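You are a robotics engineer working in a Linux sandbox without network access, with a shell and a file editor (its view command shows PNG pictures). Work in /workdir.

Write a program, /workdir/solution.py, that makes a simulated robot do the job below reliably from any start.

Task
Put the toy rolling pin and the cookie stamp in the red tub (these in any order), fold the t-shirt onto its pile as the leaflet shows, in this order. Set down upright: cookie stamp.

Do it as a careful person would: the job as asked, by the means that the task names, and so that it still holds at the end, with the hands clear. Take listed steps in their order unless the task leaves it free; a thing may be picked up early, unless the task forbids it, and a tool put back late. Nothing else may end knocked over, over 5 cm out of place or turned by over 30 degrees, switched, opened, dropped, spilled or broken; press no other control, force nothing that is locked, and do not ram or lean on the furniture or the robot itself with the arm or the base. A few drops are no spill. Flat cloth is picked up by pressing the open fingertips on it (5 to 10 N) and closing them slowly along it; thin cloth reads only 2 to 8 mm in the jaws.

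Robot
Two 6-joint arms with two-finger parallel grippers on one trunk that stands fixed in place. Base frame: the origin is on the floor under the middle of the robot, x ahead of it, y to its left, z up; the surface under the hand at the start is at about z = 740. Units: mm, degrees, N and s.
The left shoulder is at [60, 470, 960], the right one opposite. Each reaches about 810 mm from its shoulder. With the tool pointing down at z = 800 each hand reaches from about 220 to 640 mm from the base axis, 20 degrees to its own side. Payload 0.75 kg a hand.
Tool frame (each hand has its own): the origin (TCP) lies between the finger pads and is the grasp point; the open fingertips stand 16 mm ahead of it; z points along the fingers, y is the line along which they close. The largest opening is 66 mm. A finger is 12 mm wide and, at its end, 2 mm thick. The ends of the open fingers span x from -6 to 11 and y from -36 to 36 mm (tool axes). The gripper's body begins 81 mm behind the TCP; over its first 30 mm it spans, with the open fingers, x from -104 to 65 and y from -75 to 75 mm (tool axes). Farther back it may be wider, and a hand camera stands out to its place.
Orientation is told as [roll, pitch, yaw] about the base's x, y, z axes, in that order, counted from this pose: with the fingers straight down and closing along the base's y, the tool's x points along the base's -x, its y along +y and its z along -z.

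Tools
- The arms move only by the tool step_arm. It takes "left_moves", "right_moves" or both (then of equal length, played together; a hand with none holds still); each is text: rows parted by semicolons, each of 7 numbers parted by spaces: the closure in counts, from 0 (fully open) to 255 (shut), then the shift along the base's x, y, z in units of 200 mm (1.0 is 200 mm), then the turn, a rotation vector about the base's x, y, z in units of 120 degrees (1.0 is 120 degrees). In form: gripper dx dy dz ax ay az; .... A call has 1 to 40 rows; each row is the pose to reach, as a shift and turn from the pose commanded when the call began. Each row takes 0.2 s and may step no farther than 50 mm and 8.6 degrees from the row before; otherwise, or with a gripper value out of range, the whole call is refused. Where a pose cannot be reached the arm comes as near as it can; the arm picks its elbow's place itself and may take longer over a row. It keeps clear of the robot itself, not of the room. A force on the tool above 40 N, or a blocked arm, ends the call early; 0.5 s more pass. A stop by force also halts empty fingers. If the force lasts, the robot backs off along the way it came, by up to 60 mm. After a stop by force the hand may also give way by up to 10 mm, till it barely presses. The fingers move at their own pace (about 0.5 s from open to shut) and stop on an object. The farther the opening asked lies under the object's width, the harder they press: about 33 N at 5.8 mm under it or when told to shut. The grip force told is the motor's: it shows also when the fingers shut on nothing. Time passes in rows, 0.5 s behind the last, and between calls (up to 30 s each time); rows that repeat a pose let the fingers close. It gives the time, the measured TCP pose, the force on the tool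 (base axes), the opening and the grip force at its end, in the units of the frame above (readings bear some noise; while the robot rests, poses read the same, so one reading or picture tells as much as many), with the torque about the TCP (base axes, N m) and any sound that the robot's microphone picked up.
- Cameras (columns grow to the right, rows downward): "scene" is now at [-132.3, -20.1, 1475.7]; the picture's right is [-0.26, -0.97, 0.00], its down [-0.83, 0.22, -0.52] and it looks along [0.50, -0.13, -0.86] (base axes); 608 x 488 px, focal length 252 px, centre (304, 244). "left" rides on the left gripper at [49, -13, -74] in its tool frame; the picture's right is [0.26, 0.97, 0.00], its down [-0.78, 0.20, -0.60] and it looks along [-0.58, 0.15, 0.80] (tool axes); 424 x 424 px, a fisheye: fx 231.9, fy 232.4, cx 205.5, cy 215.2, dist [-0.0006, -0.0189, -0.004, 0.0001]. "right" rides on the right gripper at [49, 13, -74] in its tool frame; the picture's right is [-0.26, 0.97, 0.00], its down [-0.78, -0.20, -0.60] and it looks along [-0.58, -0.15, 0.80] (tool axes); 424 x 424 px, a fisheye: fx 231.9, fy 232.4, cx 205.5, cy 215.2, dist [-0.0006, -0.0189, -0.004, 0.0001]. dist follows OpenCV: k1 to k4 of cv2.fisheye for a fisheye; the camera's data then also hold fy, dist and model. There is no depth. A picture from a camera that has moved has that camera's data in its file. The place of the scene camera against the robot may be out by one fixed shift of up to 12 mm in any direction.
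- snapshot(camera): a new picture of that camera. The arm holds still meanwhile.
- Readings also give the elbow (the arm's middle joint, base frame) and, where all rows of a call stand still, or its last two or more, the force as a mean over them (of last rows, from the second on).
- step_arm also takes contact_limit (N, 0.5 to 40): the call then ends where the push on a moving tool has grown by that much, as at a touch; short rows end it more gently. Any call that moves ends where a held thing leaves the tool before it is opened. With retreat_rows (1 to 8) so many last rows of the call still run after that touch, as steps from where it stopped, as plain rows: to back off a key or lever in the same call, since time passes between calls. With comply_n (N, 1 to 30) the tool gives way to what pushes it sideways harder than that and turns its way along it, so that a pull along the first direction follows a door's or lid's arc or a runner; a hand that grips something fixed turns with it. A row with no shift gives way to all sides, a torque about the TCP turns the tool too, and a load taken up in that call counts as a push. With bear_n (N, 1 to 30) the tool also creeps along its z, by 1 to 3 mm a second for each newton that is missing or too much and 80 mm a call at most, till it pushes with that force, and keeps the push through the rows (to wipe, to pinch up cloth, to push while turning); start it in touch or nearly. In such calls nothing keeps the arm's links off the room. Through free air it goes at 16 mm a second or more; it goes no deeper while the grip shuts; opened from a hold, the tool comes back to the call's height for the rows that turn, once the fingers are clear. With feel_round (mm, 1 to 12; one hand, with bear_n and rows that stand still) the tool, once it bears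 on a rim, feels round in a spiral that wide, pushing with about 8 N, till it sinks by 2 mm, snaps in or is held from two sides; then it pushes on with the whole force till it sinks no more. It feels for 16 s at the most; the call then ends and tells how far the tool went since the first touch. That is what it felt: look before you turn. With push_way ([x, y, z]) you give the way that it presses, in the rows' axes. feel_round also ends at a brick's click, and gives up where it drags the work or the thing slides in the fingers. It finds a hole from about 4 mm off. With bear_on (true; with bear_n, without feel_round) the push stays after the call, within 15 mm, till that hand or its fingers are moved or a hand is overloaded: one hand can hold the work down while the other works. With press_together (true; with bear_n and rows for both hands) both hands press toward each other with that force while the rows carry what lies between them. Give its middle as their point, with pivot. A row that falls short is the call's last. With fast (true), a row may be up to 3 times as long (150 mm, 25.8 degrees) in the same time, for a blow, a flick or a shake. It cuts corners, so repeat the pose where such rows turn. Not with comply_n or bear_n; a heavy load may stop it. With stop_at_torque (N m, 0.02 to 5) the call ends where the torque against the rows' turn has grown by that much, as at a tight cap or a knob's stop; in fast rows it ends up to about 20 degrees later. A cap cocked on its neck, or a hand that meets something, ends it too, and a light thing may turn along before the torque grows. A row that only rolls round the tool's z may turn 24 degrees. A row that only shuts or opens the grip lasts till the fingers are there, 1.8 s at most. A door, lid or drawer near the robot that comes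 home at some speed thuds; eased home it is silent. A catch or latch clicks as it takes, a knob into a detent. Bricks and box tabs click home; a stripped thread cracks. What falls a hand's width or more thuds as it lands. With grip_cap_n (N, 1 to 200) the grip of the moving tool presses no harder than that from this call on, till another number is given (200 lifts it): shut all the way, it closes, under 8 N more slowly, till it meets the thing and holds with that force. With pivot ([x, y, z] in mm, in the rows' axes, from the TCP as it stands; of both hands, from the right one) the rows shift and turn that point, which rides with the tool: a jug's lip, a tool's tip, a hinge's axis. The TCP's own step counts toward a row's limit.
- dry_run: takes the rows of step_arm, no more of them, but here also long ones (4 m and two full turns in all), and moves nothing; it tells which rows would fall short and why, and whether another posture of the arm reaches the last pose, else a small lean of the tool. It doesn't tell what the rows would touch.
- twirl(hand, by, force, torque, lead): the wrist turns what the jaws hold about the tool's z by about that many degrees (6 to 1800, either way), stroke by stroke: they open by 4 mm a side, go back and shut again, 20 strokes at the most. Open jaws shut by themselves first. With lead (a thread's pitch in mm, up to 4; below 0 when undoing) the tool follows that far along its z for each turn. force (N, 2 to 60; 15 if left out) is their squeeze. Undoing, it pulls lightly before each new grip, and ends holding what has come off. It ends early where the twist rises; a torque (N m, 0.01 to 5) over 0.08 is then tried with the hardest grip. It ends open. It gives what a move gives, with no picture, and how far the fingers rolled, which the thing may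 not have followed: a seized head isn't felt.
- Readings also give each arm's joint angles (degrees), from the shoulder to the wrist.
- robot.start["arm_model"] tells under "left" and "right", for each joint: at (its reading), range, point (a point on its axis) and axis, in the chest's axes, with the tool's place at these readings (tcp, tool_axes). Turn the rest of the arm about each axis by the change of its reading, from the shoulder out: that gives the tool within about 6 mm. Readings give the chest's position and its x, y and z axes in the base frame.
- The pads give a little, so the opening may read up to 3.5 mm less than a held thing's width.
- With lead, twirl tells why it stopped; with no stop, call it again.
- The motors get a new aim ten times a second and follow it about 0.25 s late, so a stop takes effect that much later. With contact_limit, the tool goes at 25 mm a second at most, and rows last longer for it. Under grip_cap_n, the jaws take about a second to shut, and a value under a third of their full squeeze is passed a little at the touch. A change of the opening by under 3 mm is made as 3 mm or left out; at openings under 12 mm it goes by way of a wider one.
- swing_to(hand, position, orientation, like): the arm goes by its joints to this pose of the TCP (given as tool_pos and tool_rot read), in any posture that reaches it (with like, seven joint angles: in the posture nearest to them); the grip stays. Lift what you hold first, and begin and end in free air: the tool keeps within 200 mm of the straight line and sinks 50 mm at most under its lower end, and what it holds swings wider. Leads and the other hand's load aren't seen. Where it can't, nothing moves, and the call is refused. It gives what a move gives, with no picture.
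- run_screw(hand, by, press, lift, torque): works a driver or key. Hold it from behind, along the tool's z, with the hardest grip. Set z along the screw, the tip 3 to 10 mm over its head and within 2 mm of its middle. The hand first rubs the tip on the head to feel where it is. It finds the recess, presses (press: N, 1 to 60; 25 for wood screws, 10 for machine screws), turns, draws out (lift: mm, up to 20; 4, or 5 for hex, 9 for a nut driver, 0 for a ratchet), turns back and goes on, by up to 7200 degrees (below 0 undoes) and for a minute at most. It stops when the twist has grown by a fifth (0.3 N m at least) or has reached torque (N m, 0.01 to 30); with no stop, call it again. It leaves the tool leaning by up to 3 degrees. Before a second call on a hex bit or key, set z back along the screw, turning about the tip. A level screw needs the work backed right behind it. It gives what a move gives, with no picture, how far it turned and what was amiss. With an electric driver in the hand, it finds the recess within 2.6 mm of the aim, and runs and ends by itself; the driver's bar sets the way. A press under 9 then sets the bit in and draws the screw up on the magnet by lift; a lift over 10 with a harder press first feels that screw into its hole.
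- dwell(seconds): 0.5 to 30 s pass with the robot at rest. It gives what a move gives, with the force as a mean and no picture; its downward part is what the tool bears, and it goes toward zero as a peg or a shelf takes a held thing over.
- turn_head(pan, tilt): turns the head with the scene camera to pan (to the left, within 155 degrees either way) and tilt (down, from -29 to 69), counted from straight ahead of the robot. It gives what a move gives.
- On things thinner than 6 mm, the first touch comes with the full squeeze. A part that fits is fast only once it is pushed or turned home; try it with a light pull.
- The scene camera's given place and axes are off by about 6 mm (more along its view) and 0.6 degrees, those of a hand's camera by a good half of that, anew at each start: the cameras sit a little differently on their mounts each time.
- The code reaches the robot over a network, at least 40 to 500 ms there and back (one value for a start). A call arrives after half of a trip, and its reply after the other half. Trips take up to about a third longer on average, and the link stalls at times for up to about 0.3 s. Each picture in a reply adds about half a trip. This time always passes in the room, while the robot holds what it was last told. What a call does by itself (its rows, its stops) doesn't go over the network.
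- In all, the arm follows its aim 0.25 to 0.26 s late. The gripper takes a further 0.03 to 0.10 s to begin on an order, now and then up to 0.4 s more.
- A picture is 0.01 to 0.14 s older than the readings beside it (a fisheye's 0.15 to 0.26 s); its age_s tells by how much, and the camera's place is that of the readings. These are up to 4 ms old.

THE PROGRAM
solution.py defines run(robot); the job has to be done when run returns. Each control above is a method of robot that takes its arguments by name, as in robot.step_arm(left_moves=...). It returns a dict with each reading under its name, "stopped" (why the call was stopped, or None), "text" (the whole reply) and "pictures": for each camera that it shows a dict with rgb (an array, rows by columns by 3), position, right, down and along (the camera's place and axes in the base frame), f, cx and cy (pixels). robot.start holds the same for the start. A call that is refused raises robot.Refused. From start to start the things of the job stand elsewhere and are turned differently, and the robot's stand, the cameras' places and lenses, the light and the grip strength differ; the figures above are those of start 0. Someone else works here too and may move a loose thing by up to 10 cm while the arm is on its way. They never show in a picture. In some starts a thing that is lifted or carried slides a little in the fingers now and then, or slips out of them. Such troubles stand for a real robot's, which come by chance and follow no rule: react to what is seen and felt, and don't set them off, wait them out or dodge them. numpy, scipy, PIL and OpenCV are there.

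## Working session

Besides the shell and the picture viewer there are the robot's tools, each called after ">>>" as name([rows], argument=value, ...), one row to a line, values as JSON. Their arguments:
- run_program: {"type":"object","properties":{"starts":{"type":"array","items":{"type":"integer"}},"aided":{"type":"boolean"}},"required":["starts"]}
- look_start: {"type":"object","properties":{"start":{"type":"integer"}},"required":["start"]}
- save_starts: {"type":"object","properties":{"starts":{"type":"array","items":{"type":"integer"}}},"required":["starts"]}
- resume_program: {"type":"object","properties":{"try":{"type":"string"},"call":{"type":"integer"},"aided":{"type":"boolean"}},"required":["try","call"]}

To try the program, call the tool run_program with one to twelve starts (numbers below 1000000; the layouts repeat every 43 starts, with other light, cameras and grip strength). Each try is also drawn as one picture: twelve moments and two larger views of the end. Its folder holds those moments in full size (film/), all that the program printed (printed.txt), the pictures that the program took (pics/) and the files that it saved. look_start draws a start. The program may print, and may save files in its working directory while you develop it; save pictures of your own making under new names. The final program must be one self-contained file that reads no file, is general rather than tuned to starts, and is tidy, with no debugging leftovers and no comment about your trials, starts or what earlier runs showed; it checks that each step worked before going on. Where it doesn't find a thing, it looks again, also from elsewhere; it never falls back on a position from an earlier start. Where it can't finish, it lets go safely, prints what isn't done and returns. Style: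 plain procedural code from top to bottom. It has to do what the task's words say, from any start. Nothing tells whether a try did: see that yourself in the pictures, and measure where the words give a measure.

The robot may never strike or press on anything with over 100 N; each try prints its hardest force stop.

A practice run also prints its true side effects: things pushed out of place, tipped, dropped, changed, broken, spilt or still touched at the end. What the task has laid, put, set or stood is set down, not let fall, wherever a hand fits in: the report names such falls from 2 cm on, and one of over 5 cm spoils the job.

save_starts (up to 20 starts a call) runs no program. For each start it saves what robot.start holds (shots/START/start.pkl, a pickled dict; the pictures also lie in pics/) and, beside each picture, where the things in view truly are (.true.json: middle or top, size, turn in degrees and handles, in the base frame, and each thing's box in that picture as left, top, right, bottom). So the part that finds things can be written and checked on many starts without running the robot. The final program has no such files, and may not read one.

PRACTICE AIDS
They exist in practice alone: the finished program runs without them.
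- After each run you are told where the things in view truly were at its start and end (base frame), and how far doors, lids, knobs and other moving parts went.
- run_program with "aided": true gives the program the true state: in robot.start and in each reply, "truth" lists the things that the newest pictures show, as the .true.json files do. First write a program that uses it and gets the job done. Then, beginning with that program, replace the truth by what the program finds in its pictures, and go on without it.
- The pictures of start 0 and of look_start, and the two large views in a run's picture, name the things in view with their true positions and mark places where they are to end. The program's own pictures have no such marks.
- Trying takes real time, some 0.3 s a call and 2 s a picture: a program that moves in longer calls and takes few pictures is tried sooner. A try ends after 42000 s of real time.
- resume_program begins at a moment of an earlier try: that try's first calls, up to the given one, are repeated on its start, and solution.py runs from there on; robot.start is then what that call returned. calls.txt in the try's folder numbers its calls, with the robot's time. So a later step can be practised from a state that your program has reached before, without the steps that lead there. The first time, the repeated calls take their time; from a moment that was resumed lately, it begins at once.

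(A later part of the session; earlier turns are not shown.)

>>> resume_program(try="097_start242", call=78, aided=true)

```text
start 242: the program ran to its end; ended at 382 s after 95 calls; force stops 0; side effects: none; picture: runs/106_start242/film.png
truly, at the start (base frame, mm): toy rolling pin middle [357.0, 127.0, 756.0], turned -95.0 degrees; kid tub top [555.0, 160.0, 744.0], turned -90.0 degrees; cookie stamp middle [508.0, 2.0, 771.0], turned -89.0 degrees; teal t-shirt middle [555.0, -190.0, 742.0], its own corners (two of the hem, then the upper outer ends) [[337.0, -57.0, 742.0], [364.0, -357.0, 743.0], [676.0, -410.0, 743.0], [636.0, 49.0, 743.0]], the middle of its top edge [734.0, -174.0, 742.0], 100% lying open; red tub middle [555.0, 160.0, 762.0], turned -90.0 degrees
truly, at the end (base frame, mm): toy rolling pin middle [552.0, 142.0, 760.0], turned 3.0 degrees; kid tub top [555.0, 154.0, 744.0], turned -89.0 degrees; cookie stamp middle [487.0, 171.0, 775.0], turned -78.0 degrees; teal t-shirt middle [514.0, -564.0, 795.0], its own corners (two of the hem, then the upper outer ends) [[569.0, -481.0, 787.0], [605.0, -629.0, 795.0], [524.0, -514.0, 804.0], [584.0, -587.0, 802.0]], the middle of its top edge [603.0, -538.0, 782.0], 28% lying open; hexagon cake middle [395.0, 560.0, 758.0], turned -90.0 degrees; jam tart middle [415.0, -765.0, 750.0], turned -90.0 degrees; folded yellow t-shirt middle [529.0, -566.0, 770.0], turned -64.0 degrees; hexagon cake middle [395.0, 650.0, 758.0], turned -90.0 degrees; folded pink t-shirt middle [533.0, -565.0, 750.0], turned -63.0 degrees; chocolate brownie middle [505.0, -765.0, 751.0], turned -95.0 degrees; honey bun middle [415.0, -850.0, 752.0], turned -90.0 degrees; cake square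 middle [505.0, -850.0, 752.0], turned -86.0 degrees; low wooden block middle [500.0, 670.0, 753.0], turned -90.0 degrees
truly, parts that move: white pastry box inner wall turns from 90 (shut) to 0 (open) degrees: 0 at the start, 0 to 0 on the way, 0 at the end; white pastry box wall top turns from 90 (shut) to 0 (open) degrees: -0 at the start, -0 to -0 on the way, -0 at the end; white pastry box left front ear turns from 90 (shut) to 0 (open) degrees: -0 at the start, -0 to -0 on the way, -0 at the end; white pastry box front wall turns from 90 (shut) to 0 (open) degrees: -0 at the start, -0 to -0 on the way, -0 at the end; white pastry box right front ear turns from 90 (shut) to 0 (open) degrees: -0 at the start, -0 to -0 on the way, -0 at the end
```

```bash
cd /workdir && for d in runs/10[456]_*; do echo $d; grep -E '^  [GP]|TROUBLE|!!|put_back|feel_down|pinch<fold' $d/log.txt | sed 's/ q \[[^]]*\]//; s/ \[[0-9]*\] / /' | cut -c1-125; done
```

```text
runs/104_start220
  G level False
#30 135 set_down<put_back l [343,69,760,-83,2,-13] e [1,-1,5] F [1,-2,3] w 30.6 
#31 136 set_down<put_back l [343,69,748,-83,2,-13] e [0,1,0] F [1,0,8] w 30.0 
#32 138 release<put_back l [343,69,835,-83,2,-13] e [1,-1,-4] F [-1,1,-5] w 42.0 
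  G level True
  G level True
runs/105_start216
  G level False
  G level False
#31 106 put_back<put_toys_in_tub l [464,238,890,4,13,1] e [1,0,-2] F [0,0,-4] w 30.7 
#32 111 set_down<put_back l [264,168,759,-100,-2,-13] e [-1,0,3] F [1,-2,6] w 30.7 
#33 112 set_down<put_back l [264,168,747,-100,-2,-13] e [-1,0,1] F [-1,2,14] w 30.7 
#34 115 release<put_back l [264,168,835,-100,-2,-13] e [0,-2,-1] F [-1,0,-5] w 41.6 
  G level True
  G level True
runs/106_start242
  P home 4 [540,-562,750] 23 [538,-572,770] 26
#6 168 feel_down<push_pile r [588,-667,748,115,-3,12] e [0,2,7] F [-18,7,13] w 64.5 
#8 172 feel_down<push_pile r [593,-678,748,115,0,11] e [3,-1,8] F [9,-5,14] w 64.0 
#13 187 feel_down<push_pile r [551,-594,748,118,-7,13] e [0,-1,4] F [0,-1,16] w 63.7 
#18 202 feel_down<push_pile r [507,-509,748,116,-7,13] e [-3,1,2] F [-11,-1,14] w 64.3 
#23 217 feel_down<push_pile r [485,-436,748,112,-6,14] e [-4,1,2] F [-9,0,12] w 65.0 
#28 231 feel_down<push_pile r [430,-423,748,118,-7,13] e [-2,-1,1] F [0,0,6] w 65.8 
#29 232 feel_down<push_pile r [430,-423,744,118,-7,13] e [-1,-1,4] F [-4,-2,14] w 65.3 
#34 246 feel_down<push_pile r [415,-386,748,109,-5,14] e [-5,0,1] F [-8,-2,11] w 65.3 
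#39 260 feel_down<push_pile r [403,-385,748,109,-5,14] e [-1,0,0] F [-4,-3,13] w 65.3 
  P work 42 [393,-262,750] 20 [387,-266,770] 20
  ! near pinch<fold_onto_pile 7 8 154 [2,2]
#48 277 pinch<fold_onto_pile l [470,-34,734,-97,-2,-26] e [4,-5,16] F [-10,10,3] w 6.7 
#48 277 pinch<fold_onto_pile r [452,-102,748,-105,5,19] e [2,2,2] F [-2,-1,6] w 7.2 
  G u [-104,94] l [101,103,107,107] r [-75,-82,-92,-90]
  G cor [[-92,83],[-89,-64],[74,-82],[70,101]] hem [[72,59],[41,-89]] neck [78,-8] top 818
#59 300 feel_down<push_pile r [324,-150,748,-71,10,-28] e [-2,-3,4] F [-10,-14,16] w 64.2 
#64 313 feel_down<push_pile r [356,-251,748,-73,9,-29] e [-1,-2,4] F [-8,-7,13] w 64.6 
#69 326 feel_down<push_pile r [397,-347,748,-71,10,-28] e [-4,-1,4] F [-12,-5,18] w 64.2 
#74 339 feel_down<push_pile r [419,-401,748,-68,11,-28] e [-1,-2,4] F [-8,1,15] w 64.5 
#79 351 feel_down<push_pile r [425,-434,748,-64,13,-27] e [-3,0,4] F [-7,-2,14] w 64.6 
#84 363 feel_down<push_pile r [438,-451,748,-65,13,-27] e [-2,-1,4] F [-17,-1,22] w 63.5 
#89 375 feel_down<push_pile r [439,-452,748,-65,13,-27] e [-1,0,4] F [-8,0,15] w 64.6 
  P back 92 [533,-565,750] 27 [529,-566,770] 26
```

```bash
cd /workdir && ls && cat mk.sh && ls q && wc -l src/* && ./mk.sh final && wc -l solution.py && awk 'length>128' solution.py | head && grep -n harness solution.py
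```

```text
__pycache__
avg.py
avg2.py
cal.py
cal2.py
ce.py
d_shirt_L.py.bak
default_job.txt
dev.py
e1.py
e10.py
e11.py
e2.py
e3.py
e4.py
e5.py
e6.py
e7.py
e8.py
e9.py
ed.py
fake.py
fk.py
g.sh
gp.py
gr.py
h.sh
jm.py
jm2.py
jm3.py
jm4.py
job.py
job134.q
job134.txt
job_push.txt
job_tub.txt
k1.txt
lg.sh
lib.py
lib_old.py
log.txt
matches.png
mk.sh
mq.sh
mt.py
multi.py
oc.py
off.py
pc.py
pf.py
pf2.py
pf3.py
pf4.py
pics
pl.sh
pp.py
pp.sh
pv.py
q
r.sh
reg.py
reg2.py
reg3.py
reg4.py
rt.py
runs
seq.py
sh.py
sheet.py
shots
solution.py
src
src_027
src_043
src_046
src_049
src_066
src_068
src_080
src_097
st.py
stage.py
start0
strips.py
t1.py
t2.py
t3.py
t4.py
t5.py
t6.py
t7.py
t_held.py
t_in.py
t_st.py
tab.py
tiles.py
tk.sh
tl.py
tl2.py
tubseq.py
v
views.py
wb.py
wb2.py
wb3.py
wb4.py
wid.py
#!/bin/bash
cd /workdir
cat src/[a-e]_*.py > solution.py
[ "$1" = final ] || cat src/z_dev.py >> solution.py
python3 -m py_compile solution.py
  275 src/a_base.py
  167 src/b_vision.py
   66 src/c_calib.py
  233 src/c_toys.py
  410 src/d_shirt.py
   47 src/e_run.py
  174 src/z_dev.py
 1372 total
1198 solution.py
```

```bash
cd /workdir && sed -n 1,450p solution.py
```

```text
"""Put the rolling pin and the cookie stamp in the red tub, then fold the t-shirt onto its pile.

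Lengths are in mm, angles in degrees, forces in N, all in the robot's base frame.
"""
from itertools import product
from types import SimpleNamespace

import cv2
import numpy as np
from scipy.optimize import least_squares
from scipy.spatial.transform import Rotation
from scipy.stats import theilslopes

HANDS = ("left", "right")
SHOULDER = {"left": np.array([60.0, 470, 960]), "right": np.array([60.0, -470, 960])}
PARKED = {"left": (300, 440, 980), "right": (300, -620, 980)}
UPPER_ARM, FOREARM, WRIST_TO_TCP, TCP_TO_TIPS = 306, 300, 200, 16
FINGERS_DOWN = np.diag([-1.0, 1, -1])
UP = np.array([0, 0, 1.0])
OPEN = 66

TABLE = 740
CLOTH = TABLE + 2
PILE_TOP = TABLE + 41
PACKET_TOP = PILE_TOP + 14
TUB_FLOOR = TABLE + 4
TUB_RIM = TABLE + 45

state = SimpleNamespace()


class Trouble(Exception):
    """A step did not work and cannot be put right."""


# ---------------------------------------------------------------- geometry

def unit(angle):
    return np.array([np.cos(np.radians(angle)), np.sin(np.radians(angle)), 0])


def heading(vector):
    return np.degrees(np.arctan2(vector[1], vector[0]))


def span(vector):
    """Length of the level part of a vector."""
    return np.hypot(vector[0], vector[1])


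def wrap(angle, period=360):
    return (angle + period / 2) % period - period / 2


def at(point, z):
    return np.array([point[0], point[1], z], float)


def turn(rotation_vector):
    return Rotation.from_rotvec(rotation_vector, degrees=True).as_matrix()


def turn_between(first, second):
    return Rotation.from_matrix(second @ first.T).as_rotvec(degrees=True)


def bearing(hand, point):
    return heading(point[:3] - SHOULDER[hand])


def reach(hand, point):
    return span(point[:3] - SHOULDER[hand])


# ---------------------------------------------------------------- arms
# A pose is [x, y, z, yaw, lean x, lean y, opening]: where the fingertips are, how the hand is
# turned about the vertical, which way and how far the fingers point out of it, and the jaws' gap.

def way(point=None, yaw=None, lean=None, opening=None):
    """A waypoint; what is left out stays as it was."""
    pose = np.full(7, np.nan)
    if point is not None:
        pose[:3] = point
    if yaw is not None:
        pose[3] = yaw
    if lean is not None:
        pose[4:6] = np.broadcast_to(lean, 3)[:2]
    if opening is not None:
        pose[6] = opening
    return pose


def tool_frame(pose):
    axes = turn([pose[5], -pose[4], 0]) @ turn(pose[3] * UP) @ FINGERS_DOWN
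    return pose[:3] - TCP_TO_TIPS * axes[:, 2], axes


def read_frame(hand):
    axes = Rotation.from_euler("xyz", state.reply[hand + "_tool_rot"], degrees=True).as_matrix() @ FINGERS_DOWN
    return np.array(state.reply[hand + "_tool_pos"], float), axes


def read_pose(hand):
    """The hand's true pose, by its reading and its joints' known errors."""
    tcp, axes = read_frame(hand)
    rotation, shift = bend(hand, tcp, axes, state.errors[hand])
    tcp, axes = rotation @ tcp + shift, rotation @ axes
    fingers = axes[:, 2]
    lean = np.degrees(np.arccos(np.clip(-fingers[2], -1, 1))) * unit(heading(fingers))
    level = turn([lean[1], -lean[0], 0]).T @ axes @ FINGERS_DOWN
    tips = tcp + TCP_TO_TIPS * fingers
    outward = bearing(hand, tips)
    return way(tips, outward + wrap(heading(level[:, 0]) - outward), lean, gap(hand))


def gap(hand):
    return state.reply[hand + "_gripper_width"]


def here(hand):
    """Where the fingertips were last sent."""
    return state.pose[hand][:3].copy()


def slack(hand, pose):
    """How far inside its reach the wrist is at this pose."""
    tilt = np.radians(span(pose[4:6]))
    fingers = np.sin(tilt) * unit(heading(pose[4:6])) - np.cos(tilt) * UP
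    wrist = pose[:3] - (WRIST_TO_TCP + TCP_TO_TIPS) * fingers - SHOULDER[hand]
    stretched = 593 - np.linalg.norm(wrist)
    lowered = 298 - np.hypot(max(span(wrist) - 301, 0), wrist[2] - 54)
    return min(stretched, lowered) if wrist[2] < 92 else stretched


def lean_to_reach(hand, pose):
    """The further outward lean that brings a pose within reach, or nearest to it."""
    outward = unit(bearing(hand, pose))[:2]
    limit = np.clip(55 + 0.4 * (pose[2] - TABLE - 20), 55, 84)
    best, most = 0, -np.inf
    for extra in range(88):
        leaning = pose.copy()
        leaning[4:6] += extra * outward
        if most >= 0 or span(leaning[4:6]) > limit:
            break
        room = slack(hand, leaning)
        if room > most:
            best, most = extra, room
    return best


def arm_angles(hand, tcp, axes):
    """Swing, upper arm elevation and elbow bend at this tool frame, and the wrist's level reach."""
    wrist = tcp - WRIST_TO_TCP * axes[:, 2] - SHOULDER[hand]
    out, length = span(wrist), min(np.linalg.norm(wrist), UPPER_ARM + FOREARM - 0.1)
    upper = np.arctan2(wrist[2], out) + np.arccos((UPPER_ARM**2 + length**2 - FOREARM**2) / (2 * UPPER_ARM * length))
    fore = np.arctan2(wrist[2] - UPPER_ARM * np.sin(upper), out - UPPER_ARM * np.cos(upper))
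    return np.array([heading(wrist), np.degrees(upper), np.degrees(upper - fore)]), out


def bend(hand, tcp, axes, angles):
    """The rotation and shift that small turns of the six joints give to all that rides on the hand."""
    (swing, upper, _), _ = arm_angles(hand, tcp, axes)
    shoulder, wrist, hinge = SHOULDER[hand], tcp - WRIST_TO_TCP * axes[:, 2], unit(swing - 90)
    elbow = shoulder + UPPER_ARM * (np.cos(np.radians(upper)) * unit(swing) + np.sin(np.radians(upper)) * UP)
    joints = ((UP, shoulder), (hinge, shoulder), (-hinge, elbow),
              (wrist - elbow, wrist), (np.cross(wrist - elbow, axes[:, 2]), wrist), (axes[:, 2], wrist))
    rotation, shift = np.eye(3), np.zeros(3)
    for (axis, pivot), angle in zip(joints, angles):
        step = turn(angle * axis / np.linalg.norm(axis))
        rotation, shift = rotation @ step, shift + rotation @ (pivot - step @ pivot)
    return rotation, shift


def aim(hand, pose, drag):
    """The tool frame to ask for so that the soft joints truly settle at this pose.

    drag tells for each big joint, from -1 to 1, which way it last moved against its friction.
    """
    tcp, axes = tool_frame(pose)
    load = arm_angles(hand, tcp, axes)[1] / 500
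    lead = np.array([0, 1.5 * load, -0.35]) + drag * np.array([0.15, 0.55 + 0.65 * load, 0.45])
    rotation, shift = bend(hand, tcp, axes, np.r_[lead, 0, 0, 0] - state.errors[hand])
    return rotation @ tcp + shift, rotation @ axes


def resync(hand):
    """Take the hand's reading as its pose, as after a stop."""
    state.pose[hand][:6] = read_pose(hand)[:6]
    state.sent[hand] = aim(hand, state.pose[hand], state.drag[hand] / 2)


def row_text(frames):
    """step_arm rows that lead from the first (tcp, axes, opening) through the others."""
    start, start_axes, _ = frames[0]
    rows = []
    for tcp, axes, opening in frames[1:]:
        numbers = np.r_[(tcp - start) / 200, turn_between(start_axes, axes) / 120]
        rows.append(" ".join([str(round(255 * (1 - opening / OPEN)))] + [f"{n:.5f}" for n in numbers]))
    return ";".join(rows)


def play(poses, touching, pressing):
    """Send one list of poses a hand, in step; false if the arms were stopped on the way."""
    frames = {hand: [(*state.sent[hand], 0)] for hand in poses}
    for together in zip(*poses.values()):
        steps = {}
        for hand, pose in zip(poses, together):
            if not pressing:
                moved = arm_angles(hand, *tool_frame(pose))[0] - arm_angles(hand, *tool_frame(state.pose[hand]))[0]
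                state.drag[hand] = np.clip(state.drag[hand] + moved / 0.3, -1, 1)
            state.pose[hand] = pose.copy()
            tcp, axes = aim(hand, pose, state.drag[hand])
            steps[hand] = tcp - frames[hand][-1][0], turn_between(frames[hand][-1][1], axes)
        parts = 1 + int(max(max(np.linalg.norm(d) / 49.5, np.linalg.norm(r) / 8.5) for d, r in steps.values()))
        for hand, (shift, rotation) in steps.items():
            for _ in range(parts):
                tcp, axes, _ = frames[hand][-1]
                frames[hand].append((tcp + shift / parts, turn(rotation / parts) @ axes, state.pose[hand][6]))
    for first in range(0, len(next(iter(frames.values()))) - 1, 40):
        moves = {hand + "_moves": row_text(frames[hand][first:first + 41]) for hand in poses}
        state.reply = state.robot.step_arm(**moves)
        if state.reply["stopped"] or "out of reach" in state.reply["text"]:
            for hand in poses:
                resync(hand)
            return False
    for hand in poses:
        tcp, axes, _ = frames[hand][-1]
        state.sent[hand] = tcp + (0 if touching or pressing else read_pose(hand)[:3] - here(hand)), axes
    return True


def move(ways, step=40, touching=False, pressing=False):
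    """Lead the hands through their waypoints together, leaning outward where reach calls for it.

    In free air the error that is left is made up for in the next move; touching and pressing
    moves keep theirs, since it is what pushes.
    """
    legs, fine = len(next(iter(ways.values()))), 12
    ticks = np.arange(legs * fine + 1)
    tracks, cost = {}, np.full(legs * fine, 1e-6)
    for hand, waypoints in ways.items():
        keys = [state.pose[hand]]
        for waypoint in waypoints:
            keys.append(np.where(np.isnan(waypoint), keys[-1], waypoint))
        track = np.stack([np.interp(ticks, ticks[::fine], column) for column in np.transpose(keys)], 1)
        needed = np.array([0] + [lean_to_reach(hand, pose) for pose in track[1:]], float)
        gone = np.r_[0, np.cumsum(np.linalg.norm(np.diff(track[:, :3], axis=0), axis=1))]
        eased = np.max(needed - 0.3 * np.abs(gone[:, None] - gone), 1)
        eased = np.minimum(eased, np.minimum(0.6 * gone, needed[-1] + 0.6 * (gone[-1] - gone)))
        for pose, extra in zip(track, np.maximum(needed, eased)):
            pose[4:6] += extra * unit(bearing(hand, pose))[:2]
        frames = [tool_frame(pose) for pose in track]
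        for i, ((tcp, axes), (next_tcp, next_axes)) in enumerate(zip(frames, frames[1:])):
            cost[i] = max(cost[i], np.linalg.norm(next_tcp - tcp) / step, np.linalg.norm(turn_between(axes, next_axes)) / 8)
        tracks[hand] = track
    stops = []
    for leg in range(legs):
        spent = np.r_[0, np.cumsum(cost[leg * fine:(leg + 1) * fine])]
        rows = max(1, int(np.ceil(spent[-1] - 0.02)))
        stops += list(leg * fine + np.interp(np.arange(1, rows + 1) / rows * spent[-1], spent, ticks[:fine + 1]))
    poses = {hand: np.stack([np.interp(stops, ticks, column) for column in track.T], 1) for hand, track in tracks.items()}
    return play(poses, touching, pressing)


def go(hand, point=None, yaw=None, lean=None, opening=None, **how):
    return move({hand: [way(point, yaw, lean, opening)]}, **how)


def park(*hands):
    """Raise the hands and take them out of the head camera's view of the table."""
    away = [hand for hand in hands if np.linalg.norm(here(hand) - PARKED[hand]) > 1]
    if away:
        move({hand: [way(at(here(hand), max(here(hand)[2], TABLE + 130))), way(PARKED[hand], 0, 0)] for hand in away}, step=48)


# ---------------------------------------------------------------- seeing
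# A shape is a list of point sets about a thing's own origin: convex solids, or a flat outline and its holes.

def lathe(*rings):
    """Convex solid about the z axis through these (radius, z) rings."""
    return np.array([radius * unit(angle) + z * UP for radius, z in rings for angle in range(0, 360, 20)])


def rounded_box(length, width, radius, z):
    corners = [np.sign(unit(angle)) * (length / 2 - radius, width / 2 - radius, 0) + radius * unit(angle)
               for angle in np.arange(7.5, 360, 15)]
    return np.array(corners) + z * UP


def mirrored(*half):
    """Flat outline that is symmetric about its x axis."""
    return [np.array([(x, y, 0) for x, y in half] + [(x, -y, 0) for x, y in half[::-1]], float)]


ONTO_SIDE = turn([0, 90, 0]).T
TUB = [np.vstack([rounded_box(210, 115, 20, 0), rounded_box(196, 101, 16, TABLE - TUB_RIM)])]
PIN = [lathe((16, -47), (16, 47)) @ ONTO_SIDE, lathe((8, -80), (8, 80)) @ ONTO_SIDE]
STAMP = [lathe((25, -31), (25, -22), (17, -4)), lathe((8, -4), (8, 10)), lathe((8, 8), (13.5, 14), (13.5, 24), (8, 31))]
SHIRT = mirrored((0, 150), (235, 151), (219, 186), (299, 236), (311, 226), (340, 176),
                 (359, 138), (389, 63), (400, 49), (391, 32), (387, 0))
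PILE = mirrored((-98, 20), (-93, 72), (-78, 87), (64, 88), (78, 74), (84, 58), (94, 50))
PILE_SIZE = np.array([199, 180])
# Cross-sections of a finger in the tool's frame, a little too large: z, least x, most x, thickness.
FINGER = ((20, -9, 13, 5), (0, -13, 17, 12), (-20, -17, 21, 22), (-40, -22, 28, 38), (-55, -28, 34, 52), (-70, -34, 38, 58))
GRIPPER_BODY = np.array([(x, y, z) for x in (-50, 66) for y in (-75, 75) for z in (-66, -220)])
ROBOT_TINT = np.array([0.025, 0, 0])


def colour_gains(rgb):
    """The factors that rid a camera of its colour cast, judged by the robot's own dark grey in its picture."""
    colours = cv2.blur(rgb.astype(np.float32), (5, 5)).reshape(-1, 3)
    colours = colours[colours.min(1) > 15]
    dark = colours[colours.max(1) <= np.percentile(colours.max(1), 30)]
    tints, cast = np.log(dark / dark[:, 1:2]), np.zeros(3)
    for share in 80, 60, 40:
        off = np.abs(tints - cast).max(1)
        cast = np.median(tints[off <= np.percentile(off, share)], 0)
    return np.exp(ROBOT_TINT - cast)


def channels(camera):
    return cv2.split(cv2.GaussianBlur((camera["rgb"] * camera["gains"]).astype(np.float32), (0, 0), 0.6))


def redness(camera):
    red, green, blue = channels(camera)
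    return np.clip(red - 2 * green + blue, 25, 80)


def paleness(camera):
    """High on the toys' light wood, and in a hand's close view also on their glare."""
    red, green, blue = channels(camera)
    glare = np.maximum(green - 210, 0) if camera.get("model") == "fisheye" else 0
    return np.clip(green - blue - 0.35 * np.abs(red - green) + 0.1 * green + glare, 0, 80)


def yellowness(camera):
    red, green, blue = channels(camera)
    return np.clip((np.minimum(red, green) - blue - 0.5 * np.abs(red - green)) / (green + 20), 0.15, 0.35)


def tealness(camera):
    """1 on the shirt, -1 on the table and about 0 on the grey robot."""
    red, green, _ = channels(camera)
    return np.clip(10 * (green - red) / (green + red + 20), -1, 1)


def pixels(camera, points):
    offset = points - camera["position"]
    x, y, depth = offset @ camera["right"], offset @ camera["down"], offset @ camera["along"]
    off_axis = np.hypot(x, y) + 1e-9
    angle = np.arctan2(off_axis, depth)
    if camera.get("model") == "fisheye":
        bent = angle * (1 + sum(k * angle ** (2 * i + 2) for i, k in enumerate(camera["dist"])))
    else:
        bent = np.tan(np.minimum(angle, 1.3))
    scale = np.where(angle < 1.3, bent, 10) / off_axis
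    return camera["cx"] + camera["f"] * scale * x, camera["cy"] + camera.get("fy", camera["f"]) * scale * y


def displaced(camera, rotation, shift):
    turned = {axis: rotation @ camera[axis] for axis in ("right", "down", "along")}
    return {**camera, **turned, "position": rotation @ camera["position"] + shift}


def hide(camera, solid):
    """Leave what lies behind this convex solid out of the camera's clear view."""
    corners = np.stack(pixels(camera, solid), 1).astype(np.int32)
    cv2.fillConvexPoly(camera["clear"], cv2.convexHull(corners), 0)


def hide_fingers(camera, hand):
    tcp, axes = tool_frame(read_pose(hand))
    for side in -1, 1:
        sections = [[(x, side * (gap(hand) / 2 + y), z) for x in (back, front) for y in (-3, thick)]
                    for z, back, front, thick in FINGER]
        for section, following in zip(sections, sections[1:]):
            hide(camera, tcp + np.array(section + following) @ axes.T)


def look(name):
    """A new picture, from its true place; the "clear" mask leaves out the hand's own fingers and the lens's dark rim."""
    camera = {**state.robot.snapshot(camera=name)["pictures"][name], "gains": state.gains[name]}
    clear = np.pad(np.ones_like(camera["rgb"][3:-3, 3:-3, 0], np.float32), 3)
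    if name == "scene":
        return displaced({**camera, "clear": clear}, np.eye(3), state.head_error)
    clear *= cv2.erode((cv2.blur(camera["rgb"].max(2), (5, 5)) >= 14).astype(np.uint8), np.ones((15, 15)))
    camera = displaced({**camera, "clear": clear}, *bend(name, *read_frame(name), state.errors[name]))
    hide_fingers(camera, name)
    return camera


def plan_view(camera, image, centre, half, grain):
    """The image laid onto the level plane through centre; rows run along x, columns along y."""
    offsets = np.arange(-half, half + 1) * grain
    x, y = np.meshgrid(offsets, offsets, indexing="ij")
    column, row = pixels(camera, centre + np.stack([x, y, 0 * x], -1))
    return cv2.remap(image, column.astype(np.float32), row.astype(np.float32), cv2.INTER_LINEAR)


def silhouette(camera, shape, place, yaw, half, grain):
    """The shape as this camera sees it, in the plan view through its place."""
    eye, mask = np.asarray(camera["position"]), np.zeros((2 * half + 1, 2 * half + 1), np.uint8)
    for part in shape:
        points = place + part @ turn(yaw * UP).T
        points = eye + (points - eye) * (place[2] - eye[2]) / (points[:, 2:] - eye[2])
        corners = np.round(8 * ((points - place)[:, 1::-1] / grain + half)).astype(np.int32)
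        solid = np.ptp(part[:, 2]) > 1
        cv2.fillPoly(mask, [cv2.convexHull(corners) if solid else corners], int(solid or part is shape[0]), shift=3)
    return mask.astype(np.float32)


def match(camera, image, shape, place, yaw, shift, twist, radius, blur=4):
    """Find the shape's outline among the image's edges, within shift and twist of a guess.

    Only what is in clear view within radius of the shape's origin counts. Gives the place, the
    yaw and how well the image agrees there, from -1 to 1.
    """
    coarse = np.clip(radius / 40, 2, 6)
    for grain, yaw_step in ((coarse, 2 * np.degrees(coarse / radius)), (coarse / 2.5, 0.4 * np.degrees(coarse / radius))):
        half, room = int(radius / grain), int(np.ceil(shift / grain))
        view = plan_view(camera, image, place, half + room, grain)
        clear = cv2.erode(plan_view(camera, camera["clear"], place, half + room, grain), np.ones((3, 3))) > 0.99
        edges = np.dstack(np.gradient(view)) * clear[..., None]
        disc = np.hypot(*np.mgrid[-half:half + 1, -half:half + 1]) <= half
        closeness = 1 - 0.08 * (np.hypot(*np.mgrid[-room:room + 1, -room:room + 1]) * grain / max(shift, 30)) ** 2
        turns, best = int(twist / yaw_step + 0.5), -np.inf
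        for angle in yaw + yaw_step * np.arange(-turns, turns + 1):
            soft = cv2.GaussianBlur(silhouette(camera, shape, place, angle, half, grain), (0, 0), max(blur / grain, 1))
            score = cv2.matchTemplate(edges, np.dstack(np.gradient(soft)) * disc[..., None], cv2.TM_CCORR) * closeness
            if score.max() > best:
                best, found = score.max(), (np.unravel_index(score.argmax(), score.shape), angle, soft)
        (row, column), yaw, soft = found
        place = place + grain * np.array([row - room, column - room, 0])
        shift, twist = 3 * grain, min(twist, yaw_step)
    window = np.s_[row:row + 2 * half + 1, column:column + 2 * half + 1]
    band = (np.abs(soft - 0.5) < 0.49) & disc
    seen, wanted = view[window][band & clear[window]], soft[band & clear[window]]
    fit = np.corrcoef(seen, wanted)[0, 1] if seen.size > 0.2 * band.sum() and seen.std() > 1e-4 else 0
    return SimpleNamespace(place=place, yaw=yaw, fit=fit)


# ---------------------------------------------------------------- calibration
# The joints read a few degrees off, which would leave one fingertip in the air over thin cloth.

# Where each hand looks from: along and across the shirt, height, yaw, and the size and heading of its lean.
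LOOKOUTS = {"left": ((200, 170, 140, -90, 25, -90), (20, 74, 120, 0, 14, 0)),
            "right": ((240, 20, 150, 15, 18, 15), (200, -40, 140, -90, 20, 90))}
# The unknowns' usual sizes: six joints of each arm, the shirt's shift in x and y, and each picture's own shift.
LIKELY_ERRORS = np.r_[np.tile((0.6, 0.6, 0.7, 2.5, 2.5, 2.5), 2), 8, 8, np.full(12, 4.5)]
```

```bash
cd /workdir && sed -n 450,830p solution.py
```

```text
LIKELY_ERRORS = np.r_[np.tile((0.6, 0.6, 0.7, 2.5, 2.5, 2.5), 2), 8, 8, np.full(12, 4.5)]


def edge_offsets(camera, spots, normals, within):
    """How many pixels along its normal each spot lies from the shirt's edge, and whether an edge is seen there."""
    steps = np.arange(-within, within + 1)
    columns, rows = np.float32(spots.T[..., None] + normals.T[..., None] * steps)
    teal, clear = (cv2.remap(image, columns, rows, cv2.INTER_LINEAR) for image in (tealness(camera), camera["clear"]))
    fall = np.maximum(teal[:, :-2] - teal[:, 2:], 0) * (np.minimum(clear[:, :-2], clear[:, 2:]) > 0.99)
    fall *= np.abs(np.arange(fall.shape[1]) - fall.argmax(1)[:, None]) <= 2
    return fall @ steps[1:-1] / (fall.sum(1) + 1e-9), fall.sum(1) > 1.5


def fit_errors(shots, outline):
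    """The joint errors and the outline's shift that lay it on the shirt's edges in all shots; None if none do."""
    ring = np.vstack([np.linspace(corner, following, int(span(following - corner) / 6), endpoint=False)
                      for corner, following in zip(outline, np.roll(outline, -1, 0))])

    def project(errors):
        joints = dict(zip(HANDS, errors[:12].reshape(2, 6)))
        cameras = [displaced(camera, *bend(hand, *frame, joints[hand])) for hand, frame, camera in shots]
        shifts = at(errors[12:14], 0) + errors[14:].reshape(-1, 3)
        return np.array([np.stack(pixels(camera, ring + shift), 1) for camera, shift in zip(cameras, shifts)])

    errors = np.zeros(len(LIKELY_ERRORS))
    for within in 40, 32, 24, 18, 12, 8, 6, 4:
        spots = project(errors)
        along = np.roll(spots, -1, 1) - np.roll(spots, 1, 1)
        size = np.linalg.norm(along, axis=2)
        normals = along[..., ::-1] * (1, -1) / size[..., None]
        edges = [edge_offsets(shot[2], *lines, within) for shot, *lines in zip(shots, spots, normals)]
        offsets, seen = map(np.array, zip(*edges))
        weights = 1 / np.hypot(1, size[seen] / 12) / np.hypot(1, 3 * offsets[seen] / within)

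        def misfit(trial):
            return weights * (((project(trial) - spots) * normals).sum(2) - offsets)[seen]

        errors = least_squares(lambda trial: np.r_[misfit(trial), 3 * trial / LIKELY_ERRORS], errors, max_nfev=4).x
    return errors if seen.sum(1).min() > 30 and np.median(np.abs(misfit(errors))) < 1 else None


def calibrate():
    """Learn the errors of the joints and of the head camera's place by looking at the spread shirt with both hands."""
    for higher in 0, 40:
        shirt, shots = find_flat_shirt(), []
        for hand, lookouts in LOOKOUTS.items():
            for along, across, height, yaw, lean, toward in lookouts:
                point = at(shirt.point(along, across), TABLE + height + higher)
                move({hand: [way(point + 25 * UP, yaw, lean * unit(toward)), way(point)]}, step=48)
                shots.append((hand, read_frame(hand), look(hand)))
            park(hand)
        errors = fit_errors(shots, shirt.outlines[0])
        if errors is not None:
            state.errors, state.head_error = dict(zip(HANDS, errors[:12].reshape(2, 6))), at(errors[12:14], 0)
            for hand in HANDS:
                state.pose[hand][:6] = read_pose(hand)[:6]
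            return


# ---------------------------------------------------------------- toys
# middle, grip and carry are heights over the toy's foot and the table; spot is its place in the tub.

TOYS = {
    "cookie stamp": SimpleNamespace(shape=STAMP, middle=31, grip=34, carry=56, width=29, radius=70, twist=0, spot=(-64, 16, 0)),
    "rolling pin": SimpleNamespace(shape=PIN, middle=16, grip=7, carry=78, width=31, radius=100, twist=90, spot=(4, -15, 4)),
}
PADS_BEHIND_TIPS = 7
GRIP_LEAN = 13
PROPPED_RISE = 12  # of the pin's middle, when one handle rests on the tub's rim
TUB_SHEEN = 16  # the paleness that light on the tub's floor may have
GOOD_FIT = 0.6


def search(what, finder):
    """What finder makes of the head camera's picture, trying other head poses while it is unsure."""
    park(*HANDS)
    for pan, tilt in (None, None), (-15, 50), (5, 55), (-35, 55), (-15, 62):
        if pan is not None:
            state.reply = state.robot.turn_head(pan=pan, tilt=tilt)
        found = finder(look("scene"))
        if found is not None and found.fit > GOOD_FIT:
            return found
    raise Trouble(f"the {what} is not to be seen")


def find_tub():
    return search("red tub", lambda camera: match(camera, redness(camera), TUB, at((500, 150), TUB_RIM), 0, 300, 90, 150))


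def find_toy(name, tub):
    toy, middle = TOYS[name], at(tub.place - (60, 60, 0), TABLE + TOYS[name].middle)
    return search(name, lambda camera: match(camera, paleness(camera), toy.shape, middle, 0, 240, toy.twist, toy.radius))


def holds(toy):
    return -10 < gap("left") - toy.width < 5


def close_on(toy):
    """Shut the jaws and tell whether the toy is between them."""
    closing = [way(opening=toy.width + 8), way(opening=toy.width - 2), way(opening=0), way()]
    if not move({"left": closing}, touching=True):
        move({"left": closing[2:]}, touching=True)
    return holds(toy)


def pick(toy, found, opening):
    """Look at the toy from close by, grip it and tell whether it is in the jaws."""
    for _ in range(3):
        outward = bearing("left", found.place)
        yaw = outward + 20 + wrap(found.yaw - outward - 20, 180) if toy.twist else outward
        grip = found.place + (toy.grip - toy.middle) * UP
        over = grip + 50 * UP - 15 * unit(yaw)
        move({"left": [way(at(over, TABLE + 130), yaw, 10 * unit(yaw), opening), way(over)]})
        camera = look("left")
        seen = match(camera, paleness(camera), toy.shape, found.place, found.yaw, 45, toy.twist / 4, toy.radius)
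        if seen.fit < GOOD_FIT:
            return False
        moved, found = span(seen.place - found.place), seen
        if moved < 20:
            break
    yaw += wrap(found.yaw - yaw, 180) if toy.twist else 0
    grip = at(found.place + PADS_BEHIND_TIPS * unit(yaw), grip[2])
    if move({"left": [way(grip + 40 * UP, yaw, GRIP_LEAN * unit(yaw)), way(grip)]}, step=20) and close_on(toy):
        return True
    move({"left": [way(opening=opening), way(), way(here("left") + 80 * UP)]})
    return False


def spot_in(tub, toy):
    along, across, yaw = toy.spot
    return at(tub.place + along * unit(tub.yaw) + across * unit(tub.yaw + 90), TUB_FLOOR + toy.middle), tub.yaw + yaw


def hide_toy(camera, toy, place, yaw):
    for part in toy.shape:
        hide(camera, place + 1.05 * part @ turn(yaw * UP).T)


def held_place(toy, pose):
    return pose[:3] - PADS_BEHIND_TIPS * unit(pose[3]) + (toy.middle - toy.grip) * UP


def hangs_level(toy):
    """Whether the hand's camera sees the held toy level; once it has slid, it may dangle and catch on the tub."""
    camera, pose = look("left"), read_pose("left")

    def detail(image):
        small = cv2.resize(image, None, fx=0.25, fy=0.25, interpolation=cv2.INTER_AREA)
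        return (small - cv2.GaussianBlur(small, (0, 0), 4))[camera["clear"][2::4, 2::4] > 0]

    pale, fits = detail(paleness(camera)), []
    for tilt, *slid in product((0, -30, 35, 55), range(-24, 25, 6), (-4, 0, 4), (-4, 0, 4)):
        sketch, axes = {**camera, "clear": np.ones_like(camera["clear"])}, turn(pose[3] * UP) @ turn([0, -tilt, 0])
        for part in toy.shape:
            hide(sketch, held_place(toy, pose) + (part + slid) @ axes.T)
        fits.append((np.corrcoef(detail(1 - sketch["clear"]), pale)[0, 1], tilt))
    return max(fits)[1] == 0


def holds_firm(toy):
    return holds(toy) and (not toy.twist or hangs_level(toy))


def tub_past_hand(toy, tub):
    """Where the head camera sees the tub, past the hand and the toy in it, and whether the stamp is at its spot there."""
    camera, pose, stamp = look("scene"), read_pose("left"), TOYS["cookie stamp"]
    tcp, axes = tool_frame(pose)
    hide(camera, tcp + GRIPPER_BODY @ axes.T)
    hide_fingers(camera, "left")
    hide_toy(camera, toy, held_place(toy, pose), pose[3])
    tub = match(camera, redness(camera), TUB, tub.place, tub.yaw, 130, 40, 150)
    spot = spot_in(tub, stamp)[0]
    seen = match(camera, paleness(camera), stamp.shape, spot, 0, 30, 0, stamp.radius)
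    return tub, seen.fit > 0.45 and span(seen.place - spot) < 25


def carry_to_tub(toy, tub):
    """Bring the held toy over the tub, following that if it has been moved.

    Gives the tub as last seen, or None if the toy did not stay firm in the fingers.
    """
    raised, first_yaw, onward = at(here("left"), TABLE + toy.carry + toy.grip), state.pose["left"][3], 0
    yaw = spot_in(tub, toy)[1] if toy.twist else first_yaw
    move({"left": [way(raised, 0.75 * first_yaw + 0.25 * yaw), way(raised, yaw, GRIP_LEAN * unit(yaw))]}, step=30)
    if not holds_firm(toy):
        return None
    for _ in range(4):
        spot, yaw = spot_in(tub, toy)
        yaw = yaw if toy.twist else bearing("left", spot)
        go("left", at(spot + onward * unit(0), raised[2]), yaw, GRIP_LEAN * unit(yaw), step=30)
        if not holds_firm(toy):
            return None
        seen, stamp_at_spot = tub_past_hand(toy, tub)
        if seen.fit < GOOD_FIT:
            onward = 80  # the gripper covers a tub that lies farther off
        elif span(seen.place - tub.place) > 20:
            tub, onward = seen, 0
        else:
            break
    return SimpleNamespace(place=tub.place, yaw=tub.yaw, stamp_at_spot=stamp_at_spot)


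def set_down(low, yaw):
    """Bring the fingertips over this point and lower them to it; false if they were stopped."""
    over = way(at(low, here("left")[2]), yaw, GRIP_LEAN * unit(yaw))
    return move({"left": [over, way(low + 12 * UP)]}, step=15) and go("left", low, step=5, touching=True)


def release(toy):
    move({"left": [way(opening=toy.width + 11), way(), way(at(here("left"), TUB_RIM + 50))]}, step=25)


def put_back(toy, low, yaw):
    """Return the toy to where it was picked, high enough for a dangling end to clear the tub."""
    if span(here("left") - low) > 20:
        go("left", at(here("left"), TUB_RIM + 105), step=30)
    set_down(low, yaw)
    release(toy)


def set_in_tub(toy, tub):
    """Set the toy that is held over the tub down in it; false if that did not work."""
    spot, yaw, height = spot_in(tub, toy)[0], state.pose["left"][3], here("left")[2]
    spot += PADS_BEHIND_TIPS * unit(yaw)
    for share in 0, 0.2, 0.4:
        if share:
            go("left", at(here("left"), height), step=15)
        arrived = set_down(at(spot + share * (tub.place - spot), TUB_FLOOR + toy.grip - 2), yaw)
        if arrived or not holds(toy):
            break
    arrived = arrived and holds(toy)
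    release(toy)
    return arrived


def look_in_tub():
    """The tub as the empty hand sees it, and the toys in it, each marked if it has to be set anew."""
    tub = find_tub()
    for _ in range(3):
        over = at(tub.place - 55 * unit(tub.yaw), TUB_RIM + 60)
        move({"left": [way(over + 50 * UP, tub.yaw, 0, OPEN), way(over)]})
        camera, expected = look("left"), tub
        tub = match(camera, redness(camera), TUB, tub.place, tub.yaw, 130, 30, 150)
        if tub.fit < GOOD_FIT:
            tub = find_tub()
        elif span(tub.place - expected.place) < 35:
            break
    inside, pale = {}, paleness(camera)
    for name, toy in reversed(TOYS.items()):
        spot, yaw = spot_in(tub, toy)
        for along in 0, 65, 130:
            seen = match(camera, pale, toy.shape, spot + along * unit(tub.yaw), yaw, 45, toy.twist / 4, toy.radius)
            seen.fit *= plan_view(camera, pale, seen.place, 4, 2).mean() > TUB_SHEEN
            if seen.fit > GOOD_FIT or toy.twist:
                break
        seen.astray = (abs((seen.place - spot) @ unit(tub.yaw)) if toy.twist else span(seen.place - spot)) > 22
        if toy.twist and seen.astray:
            seen.place[2] += PROPPED_RISE
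        if seen.fit > GOOD_FIT and abs((seen.place - tub.place) @ unit(tub.yaw + 90)) < 45:
            inside[name] = seen
            hide_toy(camera, toy, seen.place, seen.yaw)
    if len(inside) == len(TOYS):
        inside["cookie stamp"].astray = False
    return tub, inside


def put_toys_in_tub():
    placed = set()
    for attempt in range(10):
        tub, inside = look_in_tub()
        wanting = [name for name in TOYS if name not in placed or name not in inside or inside[name].astray]
        if not wanting:
            return tub
        name = max(wanting, key=lambda name: name in inside)
        toy = TOYS[name]
        found, opening = (inside[name], toy.width + 14) if name in inside else (find_toy(name, tub), 58)
        placed.discard(name)
        if not pick(toy, found, opening):
            continue
        picked_at, picked_yaw = here("left"), state.pose["left"][3]
        tub = carry_to_tub(toy, tub)
        if not holds(toy):
            continue
        needs_room = name == "rolling pin" and name not in inside and attempt < 4
        if tub is None or (needs_room and not tub.stamp_at_spot):
            put_back(toy, picked_at, picked_yaw)
        elif set_in_tub(toy, tub):
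            placed.add(name)
    raise Trouble("the toys could not be set in the tub")


# ---------------------------------------------------------------- cloth

# The hands' way as they lay the strip down: to the right, height, and what each mm of further width adds to these.
TO_AND_FRO = ((3, 362, 2, 0), (18, 300, 2, 0), (188, 140, 1, 1), (138, 115, 0.85, 0.8),
              (92, 75, 0.55, 0.5), (43, 40, 0.25, 0.2), (0, 18, 0, 0))
HEM_GRIP, SHOULDER_GRIP = (20, 74), (357, 76)
STRIP_WIDTH = 154
# The hands' way as they lay the doubled strip on the pile: along the pile from its middle, and height over it.
ONTO_PILE = ((105, 203), (100, 177), (33, 124), (-31, 66), (-75, 18))
PINCH_LEANS, CARRY_LEANS = (25, 20), (30, 29)
BITE = 54  # the jaws' opening for the strip; from a smaller pleat its lowest plies slip out
MOST_WIDTH, MOST_SIDE = 201, 112
FLANK = 9  # the head camera sees the folded shirt's left flank as part of its top


def trace_shirt(camera, z):
    """The outline of the largest teal patch on the table, and those of the print in it."""
    middle, half, grain = at((450, -200), z), 400, 1.5
    patch = (plan_view(camera, tealness(camera), middle, half, grain) > 0.5).astype(np.uint8)
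    contours, family = cv2.findContours(patch, cv2.RETR_CCOMP, cv2.CHAIN_APPROX_NONE)
    if not contours:
        return None
    areas = [cv2.contourArea(contour) * grain**2 for contour in contours]
    largest = np.argmax(areas)
    chosen = [largest] + [i for i, parent in enumerate(family[0, :, 3]) if parent == largest and areas[i] > 300]
    outlines = [middle + grain * np.c_[contours[i][:, 0, ::-1] - half, np.zeros(len(contours[i]))] for i in chosen]
    return SimpleNamespace(outlines=outlines, points=outlines[0], fit=areas[largest] / 25000)


def shirt_outlines(z):
    return search("t-shirt", lambda camera: trace_shirt(camera, z)).outlines


def edge(points, along, outward, start, end):
    """Middle and heading of the outline's outward side between two shares of its length."""
    length, out = points @ along, points @ outward
    share = (length - length.min()) / np.ptp(length)
    stretch = (share > start) & (share < end)
    side = stretch & (out > (out[stretch].min() + out[stretch].max()) / 2)
    slope = np.polyfit(length[side], out[side], 1)[0]
    return points[side].mean(0), heading(along + slope * outward)


def flat_shirt(camera, origin, guess, yaw, shift, twist, radius):
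    """Where the spread shirt's point origin lies, and which way its collar points."""
    shape = [SHIRT[0] - at(origin, 0)]
    found = match(camera, tealness(camera), shape, at(guess, CLOTH + 1), yaw, shift, twist, radius)
    found.place = at(found.place, CLOTH)
    found.outlines = [found.place + shape[0] @ turn(found.yaw * UP).T]
    found.point = lambda u, v: found.place + (u - origin[0]) * unit(found.yaw) + (v - origin[1]) * unit(found.yaw + 90)
    return found


def find_flat_shirt():
    return search("t-shirt", lambda camera: flat_shirt(camera, (200, 0), at((500, -150), 0), 0, 250, 45, 300))


def outward_side(hand, point, yaw):
    """Of the two level directions square to the jaws' travel, the one away from the shoulder."""
    outward = bearing(hand, point)
    return unit(outward + wrap(yaw - outward, 180))


def grip_pose(hand, point, yaw, opening, most_lean, least_lean=0):
    """A pose with both fingertips flat on the cloth, turned from yaw only as far as reach needs."""
    to_outward = wrap(bearing(hand, point) - yaw, 180)
    for share in np.linspace(0, 1, 21):
        angle = yaw + share * to_outward
        for lean in range(least_lean, (most_lean if share < 1 else 44) + 1):
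            pose = way(at(point, TABLE - 10), angle, lean * outward_side(hand, point, angle), opening)
            if slack(hand, pose) >= 0:
                break
        if slack(hand, pose) >= 0:
            break
    pose[2] = point[2] + 8 * np.sin(np.radians(lean))
    return pose


def hover(grips, outlines):
    """Bring the fingers just over their places and shift these to where the cloth is seen from there.

    Gives that shift, or None if the cloth is not there.
    """
    move({hand: [pose + np.r_[height * UP, 0, 0, 0, 0] for height in (80, 28 + span(pose[4:6]))]
          for hand, pose in grips.items()}, step=45)
    shifts, weights = [], []
    for hand, pose in grips.items():
        camera, point = look(hand), at(pose, max(outlines[0][0, 2], CLOTH + 3))
        shape = [(outline - point) * (1, 1, 0) for outline in outlines]
```

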